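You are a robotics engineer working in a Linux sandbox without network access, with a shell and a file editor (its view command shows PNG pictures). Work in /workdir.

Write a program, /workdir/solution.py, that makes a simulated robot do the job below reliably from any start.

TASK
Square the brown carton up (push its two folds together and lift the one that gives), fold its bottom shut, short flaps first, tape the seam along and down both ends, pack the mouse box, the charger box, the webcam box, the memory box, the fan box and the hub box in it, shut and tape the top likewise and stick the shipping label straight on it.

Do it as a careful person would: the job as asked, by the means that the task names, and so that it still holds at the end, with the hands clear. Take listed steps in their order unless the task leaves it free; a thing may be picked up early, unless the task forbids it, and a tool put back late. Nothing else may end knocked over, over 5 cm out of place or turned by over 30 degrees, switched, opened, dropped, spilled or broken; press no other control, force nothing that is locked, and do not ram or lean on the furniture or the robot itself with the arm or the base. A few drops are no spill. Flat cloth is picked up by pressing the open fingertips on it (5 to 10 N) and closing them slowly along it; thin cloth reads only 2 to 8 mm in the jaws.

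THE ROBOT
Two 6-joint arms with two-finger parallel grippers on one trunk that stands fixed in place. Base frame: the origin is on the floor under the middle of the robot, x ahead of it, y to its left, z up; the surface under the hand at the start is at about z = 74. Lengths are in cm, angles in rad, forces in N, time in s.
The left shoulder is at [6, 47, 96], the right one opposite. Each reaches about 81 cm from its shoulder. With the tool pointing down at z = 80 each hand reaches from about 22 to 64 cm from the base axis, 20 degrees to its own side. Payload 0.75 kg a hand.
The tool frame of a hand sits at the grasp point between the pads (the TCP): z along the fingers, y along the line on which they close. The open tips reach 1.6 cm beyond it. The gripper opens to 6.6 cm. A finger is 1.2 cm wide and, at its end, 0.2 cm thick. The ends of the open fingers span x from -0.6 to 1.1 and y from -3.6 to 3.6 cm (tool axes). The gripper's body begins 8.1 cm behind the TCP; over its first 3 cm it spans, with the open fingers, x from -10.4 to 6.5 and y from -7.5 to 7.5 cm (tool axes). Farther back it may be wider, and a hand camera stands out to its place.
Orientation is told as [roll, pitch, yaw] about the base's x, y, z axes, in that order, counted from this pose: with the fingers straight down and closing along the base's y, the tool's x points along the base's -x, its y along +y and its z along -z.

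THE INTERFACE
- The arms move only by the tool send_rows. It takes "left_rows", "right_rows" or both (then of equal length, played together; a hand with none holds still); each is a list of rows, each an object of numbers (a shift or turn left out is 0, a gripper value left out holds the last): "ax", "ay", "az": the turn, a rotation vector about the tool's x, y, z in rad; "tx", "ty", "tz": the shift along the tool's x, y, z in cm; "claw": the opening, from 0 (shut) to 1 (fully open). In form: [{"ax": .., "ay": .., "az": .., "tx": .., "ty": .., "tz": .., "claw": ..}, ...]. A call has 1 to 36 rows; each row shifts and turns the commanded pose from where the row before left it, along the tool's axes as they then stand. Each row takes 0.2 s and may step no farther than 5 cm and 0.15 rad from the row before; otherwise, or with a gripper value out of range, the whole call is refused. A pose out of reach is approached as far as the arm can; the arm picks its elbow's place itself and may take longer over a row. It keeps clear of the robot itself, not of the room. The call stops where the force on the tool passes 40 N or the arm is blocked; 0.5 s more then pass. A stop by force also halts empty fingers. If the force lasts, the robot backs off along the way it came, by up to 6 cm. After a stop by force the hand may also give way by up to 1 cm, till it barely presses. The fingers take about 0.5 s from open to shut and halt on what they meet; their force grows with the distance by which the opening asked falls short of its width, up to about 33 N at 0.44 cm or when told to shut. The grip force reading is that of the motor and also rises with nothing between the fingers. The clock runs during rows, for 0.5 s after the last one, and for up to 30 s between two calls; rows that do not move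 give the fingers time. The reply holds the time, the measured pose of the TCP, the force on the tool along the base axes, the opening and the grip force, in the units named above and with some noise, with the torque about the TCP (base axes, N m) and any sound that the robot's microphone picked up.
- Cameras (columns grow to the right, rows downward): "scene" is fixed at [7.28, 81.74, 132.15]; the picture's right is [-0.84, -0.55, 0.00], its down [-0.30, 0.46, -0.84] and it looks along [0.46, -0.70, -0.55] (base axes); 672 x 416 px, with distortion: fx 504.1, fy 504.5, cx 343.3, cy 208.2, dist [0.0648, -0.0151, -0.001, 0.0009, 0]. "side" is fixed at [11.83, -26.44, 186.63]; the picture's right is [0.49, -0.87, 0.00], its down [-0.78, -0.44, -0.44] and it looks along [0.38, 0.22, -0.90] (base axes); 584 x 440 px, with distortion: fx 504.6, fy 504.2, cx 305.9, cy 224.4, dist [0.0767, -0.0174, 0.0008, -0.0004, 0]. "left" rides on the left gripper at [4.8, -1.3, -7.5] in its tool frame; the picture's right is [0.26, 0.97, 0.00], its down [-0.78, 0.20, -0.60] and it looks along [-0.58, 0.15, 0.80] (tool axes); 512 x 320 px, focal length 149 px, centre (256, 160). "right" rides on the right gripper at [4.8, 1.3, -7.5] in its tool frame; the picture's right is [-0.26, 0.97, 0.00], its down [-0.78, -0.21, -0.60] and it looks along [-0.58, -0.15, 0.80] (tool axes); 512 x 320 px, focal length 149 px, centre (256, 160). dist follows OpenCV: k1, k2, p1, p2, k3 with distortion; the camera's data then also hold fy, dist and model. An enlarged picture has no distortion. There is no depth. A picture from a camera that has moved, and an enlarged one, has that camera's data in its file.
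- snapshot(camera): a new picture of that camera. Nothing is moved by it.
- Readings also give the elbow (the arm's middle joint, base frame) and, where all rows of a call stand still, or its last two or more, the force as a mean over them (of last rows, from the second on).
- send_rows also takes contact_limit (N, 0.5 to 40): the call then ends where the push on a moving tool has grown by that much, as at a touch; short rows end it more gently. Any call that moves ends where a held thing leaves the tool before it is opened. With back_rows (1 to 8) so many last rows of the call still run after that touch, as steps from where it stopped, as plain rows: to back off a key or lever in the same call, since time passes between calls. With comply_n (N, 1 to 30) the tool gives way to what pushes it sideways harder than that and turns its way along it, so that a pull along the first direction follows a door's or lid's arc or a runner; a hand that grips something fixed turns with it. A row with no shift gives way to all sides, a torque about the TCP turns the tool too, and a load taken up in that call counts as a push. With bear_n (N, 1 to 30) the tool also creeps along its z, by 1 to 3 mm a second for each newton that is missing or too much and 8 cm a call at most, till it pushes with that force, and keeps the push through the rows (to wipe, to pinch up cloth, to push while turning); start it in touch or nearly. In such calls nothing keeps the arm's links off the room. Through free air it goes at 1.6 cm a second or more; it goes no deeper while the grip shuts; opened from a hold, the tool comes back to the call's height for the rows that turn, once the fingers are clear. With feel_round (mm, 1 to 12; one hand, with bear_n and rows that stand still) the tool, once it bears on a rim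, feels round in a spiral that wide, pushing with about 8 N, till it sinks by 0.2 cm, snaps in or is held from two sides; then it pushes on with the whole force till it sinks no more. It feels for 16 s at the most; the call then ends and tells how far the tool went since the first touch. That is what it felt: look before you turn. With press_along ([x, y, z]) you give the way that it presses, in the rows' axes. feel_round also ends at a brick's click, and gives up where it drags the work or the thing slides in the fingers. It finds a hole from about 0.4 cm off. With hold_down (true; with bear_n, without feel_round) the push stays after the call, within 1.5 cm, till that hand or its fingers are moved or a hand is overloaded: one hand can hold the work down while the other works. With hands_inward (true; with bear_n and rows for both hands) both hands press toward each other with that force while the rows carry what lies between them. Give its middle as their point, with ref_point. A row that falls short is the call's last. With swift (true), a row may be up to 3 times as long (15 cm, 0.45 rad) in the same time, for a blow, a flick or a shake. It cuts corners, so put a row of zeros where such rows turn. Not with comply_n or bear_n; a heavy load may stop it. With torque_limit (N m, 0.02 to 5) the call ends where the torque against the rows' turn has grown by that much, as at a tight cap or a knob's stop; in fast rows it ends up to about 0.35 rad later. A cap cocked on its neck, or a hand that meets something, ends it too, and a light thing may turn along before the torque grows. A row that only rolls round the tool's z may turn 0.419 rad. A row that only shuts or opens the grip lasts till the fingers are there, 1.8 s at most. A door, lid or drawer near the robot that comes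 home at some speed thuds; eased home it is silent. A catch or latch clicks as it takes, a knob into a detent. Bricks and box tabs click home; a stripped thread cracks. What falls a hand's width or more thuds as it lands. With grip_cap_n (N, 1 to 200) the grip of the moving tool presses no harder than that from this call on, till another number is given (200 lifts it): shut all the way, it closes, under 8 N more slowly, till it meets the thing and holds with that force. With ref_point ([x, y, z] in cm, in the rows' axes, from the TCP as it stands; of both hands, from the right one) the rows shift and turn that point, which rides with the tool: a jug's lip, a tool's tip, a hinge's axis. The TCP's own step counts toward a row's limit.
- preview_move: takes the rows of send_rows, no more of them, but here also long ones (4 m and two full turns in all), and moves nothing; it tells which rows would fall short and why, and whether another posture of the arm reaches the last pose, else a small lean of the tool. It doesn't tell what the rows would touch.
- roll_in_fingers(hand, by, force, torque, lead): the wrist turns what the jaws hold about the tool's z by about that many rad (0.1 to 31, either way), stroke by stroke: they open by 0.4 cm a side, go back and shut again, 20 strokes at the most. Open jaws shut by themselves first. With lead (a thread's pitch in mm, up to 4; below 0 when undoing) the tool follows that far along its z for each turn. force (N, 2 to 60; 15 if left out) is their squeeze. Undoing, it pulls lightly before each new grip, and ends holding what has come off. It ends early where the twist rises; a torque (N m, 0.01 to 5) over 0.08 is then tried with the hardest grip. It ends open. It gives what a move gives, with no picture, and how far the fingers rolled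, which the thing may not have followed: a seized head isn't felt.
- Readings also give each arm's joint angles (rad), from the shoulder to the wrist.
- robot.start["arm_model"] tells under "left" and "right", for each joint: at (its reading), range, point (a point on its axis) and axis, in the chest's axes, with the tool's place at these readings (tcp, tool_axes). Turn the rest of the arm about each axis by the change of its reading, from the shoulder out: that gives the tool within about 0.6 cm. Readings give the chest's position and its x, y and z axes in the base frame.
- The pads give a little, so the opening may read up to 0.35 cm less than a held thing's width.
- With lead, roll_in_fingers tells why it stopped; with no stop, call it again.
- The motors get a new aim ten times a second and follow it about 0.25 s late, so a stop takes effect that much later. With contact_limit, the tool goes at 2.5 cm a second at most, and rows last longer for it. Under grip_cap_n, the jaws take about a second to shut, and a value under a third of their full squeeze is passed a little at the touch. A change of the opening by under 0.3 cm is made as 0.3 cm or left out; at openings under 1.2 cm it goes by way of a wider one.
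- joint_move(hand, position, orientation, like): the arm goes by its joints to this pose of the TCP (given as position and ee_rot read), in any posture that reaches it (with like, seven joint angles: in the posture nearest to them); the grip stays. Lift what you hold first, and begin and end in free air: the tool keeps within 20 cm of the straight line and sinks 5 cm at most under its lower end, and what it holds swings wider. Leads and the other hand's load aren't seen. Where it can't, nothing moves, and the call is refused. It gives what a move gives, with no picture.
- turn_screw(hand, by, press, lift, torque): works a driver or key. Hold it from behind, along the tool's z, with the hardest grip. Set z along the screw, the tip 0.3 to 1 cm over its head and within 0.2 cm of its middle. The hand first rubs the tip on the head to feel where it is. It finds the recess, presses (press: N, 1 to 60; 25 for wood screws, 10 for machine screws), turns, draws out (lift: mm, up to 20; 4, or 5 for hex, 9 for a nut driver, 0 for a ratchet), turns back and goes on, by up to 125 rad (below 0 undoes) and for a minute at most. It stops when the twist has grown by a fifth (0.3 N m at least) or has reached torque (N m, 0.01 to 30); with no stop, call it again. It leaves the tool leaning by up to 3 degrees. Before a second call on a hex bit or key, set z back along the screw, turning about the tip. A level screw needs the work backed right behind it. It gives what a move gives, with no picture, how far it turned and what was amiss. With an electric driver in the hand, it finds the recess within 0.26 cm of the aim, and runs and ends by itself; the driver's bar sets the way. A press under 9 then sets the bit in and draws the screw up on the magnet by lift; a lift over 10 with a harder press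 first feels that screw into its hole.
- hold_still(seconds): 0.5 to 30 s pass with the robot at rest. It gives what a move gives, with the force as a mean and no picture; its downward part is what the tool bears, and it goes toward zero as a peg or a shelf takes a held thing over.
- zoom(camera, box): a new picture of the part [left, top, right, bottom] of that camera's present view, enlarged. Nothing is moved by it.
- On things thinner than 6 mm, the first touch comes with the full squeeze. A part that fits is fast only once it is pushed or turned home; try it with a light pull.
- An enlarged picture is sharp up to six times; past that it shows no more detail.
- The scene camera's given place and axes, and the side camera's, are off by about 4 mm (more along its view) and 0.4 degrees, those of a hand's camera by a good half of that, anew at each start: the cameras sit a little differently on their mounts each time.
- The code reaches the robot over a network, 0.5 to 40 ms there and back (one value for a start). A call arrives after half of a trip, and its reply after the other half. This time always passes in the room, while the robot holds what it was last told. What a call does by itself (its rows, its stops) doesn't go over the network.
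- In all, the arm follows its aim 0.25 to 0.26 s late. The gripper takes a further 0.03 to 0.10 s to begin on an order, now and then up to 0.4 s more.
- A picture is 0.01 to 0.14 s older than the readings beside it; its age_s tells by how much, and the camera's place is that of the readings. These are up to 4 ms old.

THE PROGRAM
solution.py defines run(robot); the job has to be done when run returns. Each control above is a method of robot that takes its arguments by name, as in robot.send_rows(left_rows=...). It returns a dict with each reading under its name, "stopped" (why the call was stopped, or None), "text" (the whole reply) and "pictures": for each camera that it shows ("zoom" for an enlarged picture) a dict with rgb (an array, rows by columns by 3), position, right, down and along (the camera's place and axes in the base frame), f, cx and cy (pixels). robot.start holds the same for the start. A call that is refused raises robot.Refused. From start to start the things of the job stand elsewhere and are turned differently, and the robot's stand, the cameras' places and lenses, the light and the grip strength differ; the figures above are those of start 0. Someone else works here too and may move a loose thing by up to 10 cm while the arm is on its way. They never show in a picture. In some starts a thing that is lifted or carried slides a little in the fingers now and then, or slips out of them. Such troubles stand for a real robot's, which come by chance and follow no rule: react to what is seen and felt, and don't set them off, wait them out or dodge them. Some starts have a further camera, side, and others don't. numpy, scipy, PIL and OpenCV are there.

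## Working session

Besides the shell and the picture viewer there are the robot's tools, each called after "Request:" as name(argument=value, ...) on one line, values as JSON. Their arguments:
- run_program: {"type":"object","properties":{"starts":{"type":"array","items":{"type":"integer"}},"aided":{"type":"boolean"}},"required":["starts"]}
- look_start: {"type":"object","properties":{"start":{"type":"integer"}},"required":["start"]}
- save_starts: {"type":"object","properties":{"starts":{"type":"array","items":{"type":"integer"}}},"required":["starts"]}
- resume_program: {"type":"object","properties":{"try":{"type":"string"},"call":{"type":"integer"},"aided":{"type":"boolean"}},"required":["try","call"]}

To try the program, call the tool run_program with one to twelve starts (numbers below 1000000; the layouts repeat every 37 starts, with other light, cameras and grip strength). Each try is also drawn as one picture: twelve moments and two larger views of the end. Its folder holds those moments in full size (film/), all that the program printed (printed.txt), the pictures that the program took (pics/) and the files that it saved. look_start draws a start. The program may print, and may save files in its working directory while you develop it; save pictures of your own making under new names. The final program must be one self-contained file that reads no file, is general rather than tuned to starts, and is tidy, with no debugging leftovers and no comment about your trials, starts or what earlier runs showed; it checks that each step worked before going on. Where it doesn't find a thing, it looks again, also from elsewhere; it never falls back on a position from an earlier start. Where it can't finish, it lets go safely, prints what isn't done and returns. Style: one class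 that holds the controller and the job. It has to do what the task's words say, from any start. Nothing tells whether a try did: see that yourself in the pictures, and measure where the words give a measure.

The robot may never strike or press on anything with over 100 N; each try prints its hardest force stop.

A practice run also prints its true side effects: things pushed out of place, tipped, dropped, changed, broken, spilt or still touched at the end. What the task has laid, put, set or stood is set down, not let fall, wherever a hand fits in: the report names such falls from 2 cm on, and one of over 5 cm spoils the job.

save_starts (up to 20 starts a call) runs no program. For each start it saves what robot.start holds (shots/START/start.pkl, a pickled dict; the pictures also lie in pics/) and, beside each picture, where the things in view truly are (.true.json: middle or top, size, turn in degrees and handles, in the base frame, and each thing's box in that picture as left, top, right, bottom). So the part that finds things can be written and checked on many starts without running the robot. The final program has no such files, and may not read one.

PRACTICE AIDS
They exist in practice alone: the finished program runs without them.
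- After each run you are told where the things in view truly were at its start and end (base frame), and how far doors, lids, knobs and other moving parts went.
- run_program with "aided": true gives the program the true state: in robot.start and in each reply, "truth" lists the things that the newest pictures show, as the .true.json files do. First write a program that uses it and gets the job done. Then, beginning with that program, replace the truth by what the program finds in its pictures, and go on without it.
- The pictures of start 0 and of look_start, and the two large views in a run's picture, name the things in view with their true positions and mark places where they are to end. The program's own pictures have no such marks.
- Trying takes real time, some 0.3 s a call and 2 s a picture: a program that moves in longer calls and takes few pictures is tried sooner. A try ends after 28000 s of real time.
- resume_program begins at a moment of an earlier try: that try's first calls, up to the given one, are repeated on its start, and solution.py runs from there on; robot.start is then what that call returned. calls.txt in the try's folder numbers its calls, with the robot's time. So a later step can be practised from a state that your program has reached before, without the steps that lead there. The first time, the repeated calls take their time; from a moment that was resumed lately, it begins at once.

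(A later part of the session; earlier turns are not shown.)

```bash
cd /workdir && sed -n 258,630p p/g_job.py
```

```text
                    return pose
        return None

    def drag_carton(self):
        """Slides the flat carton, under the fingertips, to where both hands have room at its folds."""
        for _ in range(5):
            start, end = self.things['carton'].pose, self.flat_place
            askew = norm(turn_of(start[1] @ end[1].T)) > .08
            if norm(start[0] - end[0]) < 1.5 and not askew:
                return
            between = start[0] + (end[0] - start[0]) * ACROSS, start[1]
            ways = [(HANDS, [between, end]), (HANDS, [(start[0], end[1])]),
                    ([LEFT], [between, (end[0] - 5 * AHEAD, start[1])])]
            for hands, frames in ways if askew else [([LEFT], [between, (end[0], start[1])])]:
                touches = {hand: self.touch(hand, [start] + frames) for hand in hands}
                if all(touches.values()):
                    break
            else:
                raise RuntimeError('the flat carton is out of reach')

            def at(rise, *frames):
                return {hand: [compose(frame, shifted(pose, rise * UP)) for frame in frames]
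                        for hand, pose in touches.items()}

            start = self.hover('carton', {hand: [shifted(pose, 5 * UP), pose] for hand, pose in touches.items()}, 3)
            self.move(at(1.5, start), 10)
            self.move(at(-.7, start), 3)
            self.move(at(-.7, *frames), 4)
            self.move(at(5, frames[-1]), 4)
            self.things['carton'].pose = frames[-1]
            self.find('carton', hands)
        raise RuntimeError('the flat carton does not come along')

    def break_open(self):
        """Pushes the two folds together and lifts the right one, then brings the carton nearer to the right arm."""
        runs = {LEFT: [at_fold(1, -12.5, 7, .35), at_fold(1, -11, .2, .35)],
                RIGHT: [at_fold(-1, 28.5, 7, .55), at_fold(-1, 28.5, .1, .55), under_wall(75)]}
        frame = self.hover('carton', runs, FULL_OPENING)
        self.move({LEFT: [at_fold(1, -12.5, 1, .35)], RIGHT: [at_fold(-1, 28.5, 1, .55)]}, 8, frame)
        self.settle(*HANDS)
        self.move({LEFT: [at_fold(1, -12.3, .3, .35), at_fold(1, -11.2, .35, .35)],
                   RIGHT: [at_fold(-1, 28.1, .4, .55), at_fold(-1, 26.1, .45, .55)]}, 2, frame)
        lift = [at_fold(-1, 25.2, 1.8, .55), at_fold(-1, 24.4, 3.6, .6), under_wall(18, 15.5, 2.2)]
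        self.move({RIGHT: lift}, 2, frame)
        rise = (25, 15, 1.9), (35, 14.5, 1.3), (45, 14, .9), (55, 14, .6), (65, 14, .6), (78, 14, .6)
        backing = (.5, .35), (.75, .35), (1.2, .35), (1.7, .35), (1.85, .47), (2, .7)
        self.move({LEFT: [at_fold(1, -11, *step) for step in backing],
                   RIGHT: [under_wall(*step) for step in rise]}, 4, frame)
        frame = shifted(frame, min(0, self.stand_place[1] + 11 - frame[0][1]) * ACROSS)
        self.move({LEFT: [at_fold(1, -11, *backing[-1])], RIGHT: [under_wall(*rise[-1])]}, 4, frame)
        self.wait(3)
        self.move({RIGHT: [under_wall(angle, 14) for angle in (60, 45, 30, 21)]}, 5, frame)
        self.move({LEFT: [at_fold(1, -14, 5, .6), at_fold(1, -16, 14, .5)]}, 10, frame)
        carton = self.things['carton']
        carton.pose, carton.angles[0] = frame, min(carton.angles[0], np.radians(58))
        if self.find('carton', HANDS, [0]).angles[0] > np.radians(78):
            raise RuntimeError('neither fold gives')

    def bend_past_square(self, push):
        """Pins the lying carton down, and holds its wall at this angle till the creases have set."""
        frame = self.hover('carton', {LEFT: [pinning(8, 3.6), pinning(0)]}, 0)
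        self.move({LEFT: [pinning(4, 2.5), pinning(2, .6)]}, 8, frame)
        self.settle(LEFT, within=.3)
        self.move({LEFT: [pinning(1.3), pinning(-.2)]}, 3, frame)
        angles = np.linspace(80 - np.degrees(self.things['carton'].angles[0]), push, 16)
        sweep = [under_wall(angles[0], 18)] + [under_wall(angle) for angle in angles]
        self.approach(RIGHT, sweep, frame, FULL_OPENING)
        self.move({RIGHT: sweep}, 8, frame)
        self.wait(10)
        self.move({RIGHT: [under_wall(angle) for angle in np.linspace(push, 60, 10)]}, 8, frame)
        self.move({LEFT: [pinning(2), pinning(6, 3.6), pinning(20, 3.6)],
                   RIGHT: [under_wall(55, radius) for radius in (14, 17, 22)]}, 8, frame)
        self.things['carton'].angles[0] = 0

    def square_up(self):
        if self.things['carton'].angles[0] > np.radians(78):
            self.drag_carton()
        self.break_open()
        push = 142.
        for _ in range(5):
            self.bend_past_square(push)
            carton = self.find('carton', [RIGHT], [0])
            if carton.angles[0] < np.radians(2.5):
                place, axes = compose(carton.pose, lying_middle(carton.angles[0]))
                self.things['carton'] = thing('tube', place, 0, carton.angles, axes)
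                return
            if carton.angles[0] > np.radians(20):
                break
            push += min(np.degrees(carton.angles[0]), 6)
        raise RuntimeError('the carton does not stay square')

    # ------------------------------------------------------------ folding

    def pinch(self, hand):
        """Takes the tube by the flap of its left wall."""
        side = SIDE[hand]
        frame = self.hover('carton', {hand: [pinching(side, 5.5), pinching(side)]}, 5)
        self.move({hand: [pinching(side, 3)]}, 10, frame)
        self.settle(hand)
        self.move({hand: [pinching(side)]}, 6, frame)
        self.grip_flap(hand)

    def grip_flap(self, hand):
        self.grip(hand, 0)
        if not .1 < self.width(hand) < .6:
            raise RuntimeError('the flap is not in the fingers')
        self.hold(hand, 'carton')

    def let_go_of_flap(self, hand):
        self.release(hand, 4.6)
        self.move({hand: [compose(self.aim(hand), (-6 * UP, np.eye(3)))]}, 10)

    def carry_tube(self, hand, poses):
        self.move({hand: [compose(pose, pinching(SIDE[hand])) for pose in poses[:-1]]}, 8)
        self.move({hand: [compose(poses[-1], pinching(SIDE[hand]))]}, 4)

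    def stand_up(self):
        self.park(LEFT)
        self.pinch(RIGHT)
        place, axes = self.things['carton'].pose
        standing = self.stand_place + (TABLE + REST_HEIGHT['tube'] + .1) * UP, turn(-UP * SQUARE)
        halfway = at_height((place + standing[0]) / 2, 92), axes @ turn(-.5 * AHEAD)
        self.carry_tube(RIGHT, [(place + 4 * UP, axes), halfway, shifted(standing, 4 * UP), standing])
        self.let_go_of_flap(RIGHT)
        self.things['carton'].pose = shifted(standing, -.1 * UP)
        self.find('carton', [RIGHT], [0])

    def fold_short_flap(self, hand):
        """Bends a short flap of the tube in, so far that it stays shut, while the other hand holds the tube."""
        side, index = SIDE[hand], 2 if hand == LEFT else 1
        out = -side * AHEAD
        start = shifted(at_short_corner(side, 0, 6.8, 6.55), 1.5 * out)
        for push in 161, 165, 168:
            sweep = [at_short_corner(side, *step) for step in ((50, 6.3), (70, 5.5), (90,), (115,), (135,), (push,))]
            frame = self.things['carton'].pose
            self.approach(hand, [shifted(start, 6 * UP + 1.5 * out), start] + sweep, frame, 0)
            self.move({hand: [start]}, 12, frame)
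            self.settle(hand)
            self.move({hand: [at_short_corner(side, angle, 6.8, 6.55) for angle in (0, 25)]}, 3, frame)
            self.move({hand: sweep}, 8, frame)
            self.wait(16)
            self.move({hand: [at_short_corner(side, *step) for step in ((120,), (90,), (40,), (15, 12))]}, 10, frame)
            self.things['carton'].angles[index] = np.radians(87)
            if self.find('carton', [hand], [0, index]).angles[index] > np.radians(82):
                return
        raise RuntimeError('a short flap does not stay down')

    def fold_bottom_short_flaps(self):
        self.pinch(RIGHT)
        self.fold_short_flap(LEFT)
        self.let_go_of_flap(RIGHT)
        self.park(RIGHT)
        self.pinch(LEFT)
        self.fold_short_flap(RIGHT)
        self.park(RIGHT)
        place = self.things['carton'].pose[0]
        poses = [(place + 1.5 * UP, turn(UP * np.radians(yaw))) for yaw in (-90, -60, -30, 0)]
        end = at_height(self.tape_place, TABLE + REST_HEIGHT['tube']), poses[-1][1]
        self.carry_tube(LEFT, poses + [shifted(end, 1.5 * UP), end])
        self.let_go_of_flap(LEFT)
        self.things['carton'].pose = self.carton_home = end
        self.find('carton', [LEFT], [0])

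    def close_long_flaps(self):
        """Folds the long flaps down from both sides; the left hand stays across the seam."""
        runs = {}
        for hand, side in SIDE.items():
            if self.things['carton'].angles[3:].max() < -.5:
                runs[hand] = [shifted(at_long_edge(side, -90), 3 * side * ACROSS + rise * UP) for rise in (9, 0)]
                runs[hand] += [at_long_edge(side, angle) for angle in range(-90, 1, 15)]
            else:
                runs[hand] = [shifted(folding_long_flap(side, 0), vec(0, out * side, rise))
                              for out, rise in ((4, 8), (1.5, .5))]
            runs[hand] += [folding_long_flap(side, angle) for angle in (5, 15, 30, 45, 60, 75, 90)]
        frame = self.hover('carton', runs, 0)
        self.move({hand: run[1:2] for hand, run in runs.items()}, 10, frame)
        self.settle(*HANDS)
        self.move({hand: run[2:] for hand, run in runs.items()}, 4.5, frame)
        self.things['carton'].angles[1:] = SQUARE
        frame = self.find('carton', HANDS).pose
        self.move({RIGHT: runs[RIGHT][-1:]}, 3, frame)
        self.move({LEFT: [behind_long_flap(1, 90, radius, -.3) for radius in (7.2, 9.2)]}, 3, frame)
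        self.move({LEFT: [behind_long_flap(1, 90, 9.2, down) for down in (.3, 2.3)],
                   RIGHT: [behind_long_flap(-1, 90, radius, down) for radius, down in ((4.3, -.6), (3, -2))]}, 3, frame)
        self.move({RIGHT: [behind_long_flap(-1, 90, -7.5, -8)]}, 15, frame)
        if not self.tape_on_seam:
            self.check_seam()

    def check_seam(self):
        """Makes sure that the right hand sees the dark line where the long flaps meet."""
        place, axes = self.find('carton', [RIGHT], [0]).pose
        points = place + grid(LID * UP, 9.5, 4, .1)[:, ::10] @ axes.T
        for view in self.look(place + LID * UP, 16, [RIGHT], fixed=False):
            seen = in_sight(view, points.reshape(-1, 3)).reshape(points.shape[:2]).all(0)
            shades = sample(view.shades.mean(2), project(view, points))
            darkness = cv2.morphologyEx(shades, cv2.MORPH_BLACKHAT, np.ones((15, 1), 'u1')).max(0)
            if seen.any() and np.median(darkness[seen]) < .1:
                raise RuntimeError('the long flaps do not shut')

    def clamp_and_turn(self, start, end, height):
        """Takes the carton between the fingertips of both hands and tips it a quarter turn toward the robot."""
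        def both(*steps):
            return {hand: [clamping(side, *step) for step in steps] for hand, side in SIDE.items()}

        self.move(both((start, SQUARE, 2.5), (start, SQUARE, 1)))
        self.settle(*HANDS)
        self.move(both((start, SQUARE, -.6)), 3)
        self.move(both((at_height(start, height), SQUARE, -.6), (at_height(end, height), 0, -.6)), 8)
        self.move(both((end, 0, -.6)), 5)
        self.move(both((end, 0, 2)), 4)

    def turn_over(self):
        grip, crate = vec(2, 0, .7), at_height(self.packing_place, TABLE + REST_HEIGHT['crate'])
        steps = (grip + 10 * UP, SQUARE, 5), (grip, SQUARE, 0), (grip, 0, 0)
        runs = {hand: [clamping(side, *step) for step in steps] for hand, side in SIDE.items()}
        frame, self.carton_home = self.hover('carton', runs, 5.3), None
        halfway = at_height(crate - 2.5 * AHEAD, 87.2)
        self.clamp_and_turn(compose(frame, (grip, np.eye(3)))[0], halfway, 95)
        again = halfway + 3.9 * AHEAD
        self.move({hand: [clamping(side, again + rise * UP, roll, 2.5) for roll, rise in ((0, 3), (SQUARE, 3))]
                   for hand, side in SIDE.items()})
        end = crate + vec(-2, 0, 3.3)
        self.clamp_and_turn(again, end, 92)
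        self.move({hand: [clamping(side, end + 16 * UP, 0, 8)] for hand, side in SIDE.items()})
        self.things['carton'] = thing('crate', crate, 0, np.zeros(5))
        self.carton_home, self.tape_on_seam = self.things['carton'].pose, False
        self.find('carton', HANDS)

    def bend_flaps(self, pose_at, angles, seconds, leave):
        """Bends two opposite flaps of the open carton with both hands, and holds them till they have set."""
        runs = {hand: [shifted(pose_at(side, angles[0]), 7 * UP)] + [pose_at(side, angle) for angle in angles]
                for hand, side in SIDE.items()}
        frame = self.hover('carton', runs, 0)
        self.move({hand: run[1:2] for hand, run in runs.items()}, 12, frame)
        self.settle(*HANDS)
        self.move({hand: run[2:] for hand, run in runs.items()}, 6, frame)
        self.wait(seconds)
        self.move({hand: [pose_at(side, angle) for angle in leave] + [shifted(pose_at(side, leave[-1] * .75), 8 * UP)]
                   for hand, side in SIDE.items()}, 8, frame)

    def spread_long_flaps(self):
        self.bend_flaps(inside_long_flap, np.linspace(15, -150, 12), 4, (-110, -85, -60))
        self.things['carton'].angles[3:] = -SQUARE
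        if self.find('carton', HANDS, [3, 4]).angles[3:].max() > np.radians(-70):
            raise RuntimeError('a long flap does not stay out')

    def fold_top_short_flaps(self):
        for push in 150, 154:
            self.bend_flaps(at_short_middle, np.linspace(-15, push, 9), 18, (85, 60))
            self.things['carton'].angles[1:3] = np.radians(87)
            if self.find('carton', HANDS, [1, 2]).angles[1:3].min() > np.radians(82):
                return
        raise RuntimeError('a short flap does not stay down')

    def shove_to_tape_place(self):
        self.park(RIGHT)
        frame = self.hover('carton', {LEFT: [shifted(shoving(12), 12 * UP), shoving(12), shoving(-10)]}, FULL_OPENING)
        end = vec(frame[0][0], self.tape_place[1], frame[0][2]), np.eye(3)
        self.move({LEFT: [shoving(12), shoving(1)]}, 10, frame)
        self.settle(LEFT)
        self.move({LEFT: [compose(frame, shoving(0)), compose(end, shoving(0))]}, 4)
        self.move({LEFT: [shoving(12), shifted(shoving(12), 12 * UP)]}, 10, end)
        self.things['carton'].pose, self.carton_home = end, (at_height(self.tape_place, end[0][2]), end[1])
        self.find('carton', [LEFT])

    # ------------------------------------------------------------ tape and label

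    def hanging_place(self):
        return compose((self.tape_place + vec(0, -20, 93), np.eye(3)), rolling(9, 0, 10))

    def rearing_way(self, homes, order):
        """The way of the held gun up from its place (order 1) or down to it (-1).

        It is the one that has most room and does not overtax the shoulder, at the first place that has any.
        """
        others, at_handle = np.vstack([PLATFORM, self.solids('gun')]), inverse(self.arm[RIGHT].grasp)
        points = np.vstack([lattice(shape('gun', ())[0], 3), hand_points(at_handle, 2)])

        def way_along(home, swing, length, angle):
            """From that swing on, it swings no more than the wrist needs."""
            way, pull = [home], -length * mix(AHEAD, ACROSS, angle)
            for share, rise in (.2, 0), (.4, 0), (.6, 0), (.8, 0), (1, 0), (1, 4), (1, 9):
                for swing in np.arange(swing, 2, .1):
                    pose = compose(home, reared(share * pull + rise * UP, 1.1 * share + .015 * rise, swing))
                    if backward(RIGHT, compose(pose, at_handle), self.error[RIGHT], margin=.1) is not None:
                        break
                way.append(pose)
            return way + [self.hanging_place()]

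        def merit(way):
            tools = [compose(pose, at_handle) for pose in way]
            if not self.track(RIGHT, filled(tools[::order]), self.arm[RIGHT].wish):
                return -99
            levers = [norm((np.array([place - WRIST_TO_TOOL * axes[:, 2], place]) - SHOULDER[RIGHT])[:, :2])
                      for place, axes in tools]
            room = min(gap_between(place + points @ axes.T, others) for place, axes in filled(way)[2:])
            return min(room, 2) - .3 * max(0, np.max(np.dot(levers, (1.53, .85))) - 125)

        for home in homes:
            pulls = itertools.product((0, -.15, -.3), (14, 18, 22, 26, 30), (0, .15, -.15, .3, .45))
            way = max((way_along(home, *pull) for pull in pulls), key=merit)
            if merit(way) > -99:
                return way[::order]
        raise RuntimeError('there is no way for the tape gun')

    def grip_gun(self, load):
        left_at = self.things['gun'].pose
        frame = self.close_in(RIGHT, 'gun', AT_HANDLE, ROUND_HANDLE, 5)
        if norm(frame[0] - left_at[0]) > 2.5:
            self.gun_home = frame
        self.move({RIGHT: [AT_HANDLE]}, 6, frame)
        self.settle(RIGHT, within=.3)
        self.grip(RIGHT, 0)
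        self.handle_width = self.width(RIGHT)
        if abs(self.handle_width - 2.1) > .3:
            raise RuntimeError('the tape gun is not in the fingers')
        self.hold(RIGHT, 'gun', load)

    def let_go_of_gun(self, pose):
        self.release(RIGHT, ROUND_HANDLE)
        self.things['gun'].pose = pose
        self.move({RIGHT: [shifted(self.aim(RIGHT), 12 * UP)]})
        self.find('gun', [RIGHT])

    def slide_gun_home(self):
        for _ in range(3):
            if apart(self.things['gun'].pose, self.gun_home) < 1:
                return
            self.grip_gun(0)
            self.move_gun([self.gun_home], 4)
            self.let_go_of_gun(self.gun_home)
        if apart(self.things['gun'].pose, self.gun_home) > 2:
            raise RuntimeError('the tape gun does not come to its place')

    def take_gun(self):
        """Takes the gun by its handle and rears it up, so that it hangs from the fingers."""
        self.grip_gun(4.4)
        self.move_gun(self.rearing_way([self.things['gun'].pose], 1)[1:], 8)

    def move_gun(self, poses, speed, frame=(np.zeros(3), np.eye(3))):
        self.move({RIGHT: [self.holding(RIGHT, pose) for pose in poses]}, speed, frame)

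    def gauge_gun(self, side=-1):
        """Looks how the gun sits.

        It has twisted away from the end that it last pressed on, by as much as the jaws have opened.
        """
        arm = self.arm[RIGHT]
        twist = np.interp(self.width(RIGHT) - self.handle_width, (0, .23, .45, .7, 1.1),
                          np.radians((0, 10, 17, 24, 32)))
        arm.grasp = compose((0 * UP, turn(UP * (-side * twist - heading(-arm.grasp[1][:, 0])))), arm.grasp)
        self.things['gun'].pose = compose(self.at(RIGHT), arm.grasp)
        self.gauge(RIGHT, vec(1, .15, .5, .04, .12, .04))

    def put_gun_back(self):
        """Lays the gun down at its place, or a little short of that if it has slid too far in the fingers."""
        self.move_gun([self.hanging_place()], 10)
        self.gauge_gun()
        way = self.rearing_way([compose(self.gun_home, (-short * AHEAD, np.eye(3))) for short in (0, 2, 4)], -1)
        self.move_gun(way, 8)
        self.let_go_of_gun(way[-1])

    def roll(self, speed, *steps):
        """Moves the hanging gun along the seam, as little askew as the wrist allows."""
        frame = self.things['carton'].pose
        for skew in np.arange(.05, .5, .02):
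            tools = [self.holding(RIGHT, compose(frame, rolling(*step, skew))) for step in steps]
            margin = np.interp(skew, (.05, .09, .2), (.13, .07, .03))
            to_spare = backward(RIGHT, tools[-1], self.error[RIGHT], self.arm[RIGHT].wish, margin) is not None
            if to_spare and self.track(RIGHT, filled([self.aim(RIGHT)] + tools)[1:], self.arm[RIGHT].wish):
                break
        self.move({RIGHT: tools}, speed)
```

```bash
cd /workdir && cat p/b_things.py p/d_poses.py
```

```text
# ---------------------------------------------------------------- the things
# A thing has a kind, a pose and, if it is the carton, the angles of its shear and of its upper
# flaps (far, near, left, right: 0 is upright, a quarter turn is shut).

BOXES = {'hub': vec(7.4, 3.6, 2.4), 'fan': vec(5.5, 5.5, 2.4), 'memory': vec(8, 4.2, 2),
         'webcam': vec(7, 5, 4.6), 'mouse': vec(9.6, 5.6, 3.8), 'charger': vec(9, 4.8, 3.4)}
HALF_LENGTH, HALF_WIDTH, CARD, FLAP = 11., 8., .3, 8.1
SHORT_HINGE, LONG_HINGE, LID = 4.7, 5.1, 5.35
SQUARE = np.pi / 2
LABEL = vec(11.4, 7.6, .02)
ROLL, ROLLER = vec(3.6, .85, 0), vec(14.15, -5.05, 0)
REST_HEIGHT = {'lying': 0., 'tube': 13.1, 'crate': 5.2, 'gun': 2.9, 'feeder': 7.5}


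def thing(kind, place, yaw=0., angles=(), axes=None):
    return SimpleNamespace(kind=kind, pose=(vec(*place), turn(UP * yaw) if axes is None else axes), angles=vec(*angles))


def carton_solids(angles, lower):
    """Walls and flaps round the carton's middle: x along the long walls, z along the tube."""
    across = mix(ACROSS, AHEAD, angles[0])
    walls = ((HALF_LENGTH * AHEAD, across, HALF_WIDTH, SHORT_HINGE),
             (-HALF_LENGTH * AHEAD, -across, HALF_WIDTH, SHORT_HINGE),
             (HALF_WIDTH * across, -AHEAD, HALF_LENGTH, LONG_HINGE),
             (-HALF_WIDTH * across, AHEAD, HALF_LENGTH, LONG_HINGE))
    solids = []
    for (middle, along, half, hinge), upper in zip(walls, angles[1:]):
        out = np.cross(along, UP)
        solids.append(block((0, -half, -hinge), (CARD, half, hinge), (middle, axes_from(UP, out))))
        for up, angle in ((UP, upper), (-UP, lower)):
            pose = middle + CARD / 2 * out + hinge * up, axes_from(mix(up, -out, angle), mix(out, up, angle))
            solids.append(block((-CARD / 2, .2 - half, 0), (CARD / 2, half - .2, FLAP), pose))
    return np.array(solids)


def lying_middle(shear):
    """The pose of the tube in the axes of the wall that it lies on."""
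    return HALF_WIDTH * mix(UP, AHEAD, shear) + (CARD + .05) * UP, turn(AHEAD * SQUARE)


def drum(middle, radius, half):
    return [block((-.96 * radius, -.27 * radius, -half), (.96 * radius, .27 * radius, half), (middle, turn(UP * angle)))
            for angle in np.arange(6) * np.pi / 6]


def shape(kind, angles):
    """A thing's solids and edges in its own axes, and those of the solids that have its colour."""
    if kind == 'gun':
        handle = np.array([block((-15.3, -2.65, -1.55), (-2.6, -.75, 1.55))])
        painted = np.vstack([handle, drum(ROLL, 5.4, 2.4)])
        rings = (ROLL + 2.4 * UP, 5.4), (ROLL - 2.4 * UP, 5.4), (ROLL + 2.45 * UP, 3.8), (ROLLER + 2.7 * UP, 1.1, 8)
        edges = np.vstack([box_edges(handle)] + [ring_edges(*ring) for ring in rings])
        return np.vstack([painted, drum(ROLLER, 1.2, 2.7)[::2]]), edges, painted
    if kind == 'feeder':
        solids = np.array([block(-LABEL / 2, LABEL / 2), block((-2.4, -5.95, -7.5), (8.4, 5.95, -.2))])
        return solids, box_edges(solids), solids[:1]
    if kind == 'label':
        solids = np.array([block(-LABEL / 2, LABEL / 2)])
    elif kind in BOXES:
        solids = np.array([block(-BOXES[kind] / 2, BOXES[kind] / 2)])
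    else:
        solids = carton_solids(angles, SQUARE if kind == 'crate' else 0)
    if kind == 'lying':
        solids = placed(solids, lying_middle(angles[0]))
    return solids, box_edges(solids, 2.5 if len(solids) == 1 else 4), solids


def solids_of(item):
    return placed(shape(item.kind, item.angles)[0], item.pose)


def falls(item):
    """The ways in which a thing may have come to lie: level at several heights, a box also on edge or aslant."""
    kind, place = item.kind, item.pose[0]
    rest = TABLE + (BOXES[kind][2] / 2 if kind in BOXES else REST_HEIGHT[kind])
    ways = [thing(kind, at_height(place, rest + rise), heading(item.pose[1][:, 0])) for rise in (0, .9, 3.2, 4.5)]
    for angle, axis in itertools.product((SQUARE, .5, -.5), (AHEAD, ACROSS) if kind in BOXES else ()):
        axes = turn(angle * axis)
        ways.append(thing(kind, at_height(place, TABLE + BOXES[kind] @ np.abs(axes[2]) / 2), axes=axes))
    return ways


def shearings(item):
    """The thing as it is known; a lying carton also as it may be, opened more or less far."""
    shears = np.radians((88, 66, 44, 22, 0)) if item.kind == 'lying' else ()
    return [item] + [thing(item.kind, item.pose[0], 0, (shear, 0, 0, 0, 0), item.pose[1]) for shear in shears]


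def upset(item):
    """Whether it is a box that does not lie flat."""
    return item.kind in BOXES and abs(item.pose[1][2, 2]) < .985


def nudged(item, by):
    """The thing shifted and turned along its own axes, with its angles changed."""
    place, axes = compose(item.pose, (by[:3], turn(by[3:6])))
    return thing(item.kind, place, angles=item.angles + by[6:], axes=axes)


# ---------------------------------------------------------------- where the hands go
# These poses are in the axes of the thing that is worked on. A side is 1 for the left hand and -1
# for the right one. The angles of walls, flaps and the tape gun are in degrees here.

def at_fold(side, along, height, lean):
    """Open fingers at a fold of the flat carton, leaning away from it."""
    return fingertips(vec(along, 0, height), mix(-UP, side * AHEAD, lean), -side * AHEAD)


def under_wall(angle, radius=13., push=0.):
    """Open fingers behind the wall that rises from the flat carton."""
    along, _, height = radius * mix(AHEAD, UP, np.radians(angle))
    return at_fold(-1, HALF_LENGTH - push + along, CARD + height, min(1.1, .55 + .35 * np.radians(angle)))


def pinning(height, back=0.):
    """Shut fingers that hold the lying carton down by its lowest flap."""
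    way = mix(ACROSS, AHEAD, .4)
    return fingertips(vec(-1.8, -11.5, height) - back * way, mix(-UP, way, .87), -UP)


def pinching(side, back=0.):
    """Fingers round the upper flap of the tube's left wall."""
    axes = axes_from(mix(-UP, side * AHEAD, .6), -side * AHEAD)
    return vec(-4 * side, 8.15 + .22 * back, 11.4) - back * axes[:, 2], axes


def round_flap(index, angles, lean, flip, back):
    """Fingers round the middle of an upper flap, as it stands."""
    out = (AHEAD, -AHEAD, ACROSS, -ACROSS)[index - 1]
    hinge = out * (HALF_LENGTH, HALF_WIDTH, 0) + CARD / 2 * out + (SHORT_HINGE if index < 3 else LONG_HINGE) * UP
    along = mix(UP, -out, angles[index])
    axes = axes_from(-along, flip * np.cross(out, UP)) @ turn(ACROSS * lean)
    return hinge + 5.5 * along - (TIP + back) * axes[:, 2], axes


def beside_flap(hinge, out, angle, radius, proud):
    """A point off the outer face of a flap that has turned inward by the angle."""
    return hinge + radius * mix(UP, -out, np.radians(angle)) + proud * mix(out, UP, np.radians(angle))


def at_short_corner(side, angle, radius=5., across=5.8):
    """Shut fingers behind a short flap, near the wall that the other hand holds."""
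    out = -side * AHEAD
    point = beside_flap(vec(-10.9 * side, across, SHORT_HINGE), out, angle, radius, .45)
    return fingertips(point, .35 * ACROSS - UP - (.45 if angle < 126 else .2) * out, -ACROSS)


def at_short_middle(side, angle):
    """Shut fingers behind the middle of a short flap: the far one for the left hand."""
    point = beside_flap(vec(10.9 * side, -.5 * side, SHORT_HINGE), side * AHEAD, angle, 5.5, .5)
    return fingertips(point, mix(-UP, -side * ACROSS, .45), -side * ACROSS)


def leaning(side, point, lean=1.):
    """Shut fingers that lean out to their own side, flat face down."""
    return fingertips(point, mix(-UP, -side * ACROSS, lean), -AHEAD)


def behind_long_flap(side, angle, radius, down=0.):
    """Shut fingers behind a long flap; toward the seam the right ones move on, so that they pass the left ones."""
    hinge = vec(-2 if side > 0 else np.interp(angle, (55, 90), (-2, 1)), 7.85 * side, LONG_HINGE - down)
    return leaning(side, beside_flap(hinge, side * ACROSS, angle, radius, .33))


def folding_long_flap(side, angle):
    """Both hands need the same long lever, or the carton slides off; at the end the right one makes way."""
    radii, downs = ((6.4, 6), (0, .75)) if side > 0 else ((6.7, 4.55), (0, 1.8))
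    radius, down = np.interp(angle, (45, 90), radii), np.interp(angle, (45, 90), downs)
    return behind_long_flap(side, angle, radius, down)


def inside_long_flap(side, angle):
    point = beside_flap(vec(0, 7.85 * side, LONG_HINGE), side * ACROSS, angle, 6, -.35)
    return leaning(side, point, .3 - .12 * np.radians(angle))


def at_long_edge(side, angle):
    """A finger's face against the free edge of a long flap that is spread outward."""
    lean = np.interp(angle, (-90, -60, -30), (.8, .58, .4))
    edge = beside_flap(vec(-2, 8.15 * side, LONG_HINGE), side * ACROSS, angle, FLAP, 0)
    return leaning(side, edge + 3 * mix(-UP, -side * ACROSS, lean - .26), lean)


def clamping(side, point, roll, gap):
    """Open fingertips square on a long wall, beside the point."""
    axes = turn(ACROSS * (roll + .15)) @ axes_from(-side * ACROSS, -UP)
    return point + side * (HALF_WIDTH + CARD + gap + TIP) * ACROSS, axes


def shoving(gap):
    """Open fingertips low on the left wall."""
    return fingertips(vec(0, 8.6 + gap, -.6), -ACROSS - .36 * UP, -UP)


AT_HANDLE = vec(-4.8, -1.7, 0), DOWNWARD
ROUND_HANDLE = 3.8


def rolling(along, height, tilt, skew=0.):
    """The tape gun, hanging with its roller over the seam; the skew sets in as it tilts back."""
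    axes = turn(UP * skew * max(0, tilt - 10) / 50) @ axes_from(-ACROSS, mix(-UP, AHEAD, np.radians(tilt)))
    return vec(along, 0, LID + height) - axes @ ROLLER, axes


def reared(pull, pitch, swing):
    """The tape gun in the axes of its place: raised on its tip, pulled along, and swung round its roll."""
    tip, raised = ROLLER + vec(.65, 0, -2.9), turn(pitch * ACROSS)
    axes = turn(-swing * UP) @ raised
    return tip + pull + raised @ (ROLL - tip) - axes @ ROLL, axes


# The way of the label's near end: off the feeder, and down on the carton round the place of its far edge.
LABEL_EDGE = vec(5.7, -4.05, LID)
PEELING = [vec(along - 4.3, 0, rise)
           for along, rise in ((-4, 7), (-3, 0), (0, 0), (0, 1.1), (.7, 3), (2.5, 7), (4, 13))]
LAYING = [LABEL_EDGE + radius * mix(-AHEAD, UP, np.radians(angle))
          for angle, radius in ((65, 15), (55, 12), (47, 9.8), (35, 9.8), (22, 9.7), (11.5, 9.5))]


def at_label(point, swing):
    """Fingers above and below the near end of a label."""
    axes = axes_from(mix(AHEAD, -UP, .6), -ACROSS) @ turn(ACROSS * swing)
    return point - TIP * axes[:, 2], axes


def gripping(size, flip, lift, shift, tilt=0., roll=0., skew=0.):
    """Fingers round a box, and their opening; None if they do not fit it so."""
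    across = size[(flip + 1) % 2]
    need = across / np.cos(skew) + 1.3 * abs(np.tan(skew)) + 1.6 * abs(np.tan(roll))
    axes = turn(UP * (flip * SQUARE + skew)) @ turn(AHEAD * roll) @ turn(ACROSS * tilt) @ DOWNWARD
    opening = min(FULL_OPENING, need + 1.8)
    height = max(lift, .35 + .6 * abs(axes[2, 0]) + opening / 2 * abs(axes[2, 1]), size[2] - 2.2)
    if need > 6.15 or height + across / 2 * abs(axes[2, 1]) > size[2] - .6:
        return None
    tip = (height - size[2] / 2) * UP - shift * mix(AHEAD, ACROSS, flip * SQUARE)
    return (tip - TIP * axes[:, 2], axes), opening


def awkwardness(lean):
    return np.abs(lean) @ (1, 3, 2)


LEANS = sorted(np.radians(list(itertools.product((0, -12, 12, -24, 24, -35, 35, -45, 45, -52, 52), (0, -8, 8, -15, 15),
                                                 (0, -12, 12, -24, 24)))), key=awkwardness)

# How each box is packed, in this order: where the middle of its bottom comes to lie, the way of its
# long side, the way that it leans in the hand and by how many degrees, and where it is held (height
# and shift). The low boxes lie at the ends, under the short flaps.
PACKING = {name: SimpleNamespace(place=vec(*place), way=way, out=out, lean=np.radians(lean),
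                                 lift=lift, shift=shift, aside=aside)
           for name, place, way, out, lean, lift, shift, aside in (
               ('hub', (6.2, 3.3, 0), ACROSS, AHEAD, 25, 1.1, -2.2, 0),
               ('fan', (7.15, -4, 0), ACROSS, AHEAD, 25, 1.1, 1.3, 0),
               ('memory', (-6.5, -1.5, 0), ACROSS, -AHEAD, 25, .8, 0, 0),
               ('webcam', (0, 5.5, 0), -AHEAD, ACROSS, 15, 3.2, 1.8, -1.2),
               ('mouse', (0, -3.05, -.2), ACROSS, AHEAD, 0, 1.6, 0, 1.4),
               ('charger', (0, -2.5, 3.6), ACROSS, AHEAD, 0, 1.2, 0, 0))}
FLOOR = -4.4


def packed(name):
    """The pose in the carton at which a box is let go: on its inner edge, if it leans."""
    plan, size = PACKING[name], BOXES[name]
    lean = turn(np.cross(plan.out, UP) * plan.lean)
    edge = plan.place + FLOOR * UP - size[1] / 2 * plan.out
    return edge + lean @ (size[1] * plan.out + size[2] * UP) / 2, lean @ turn(UP * heading(plan.way))
```

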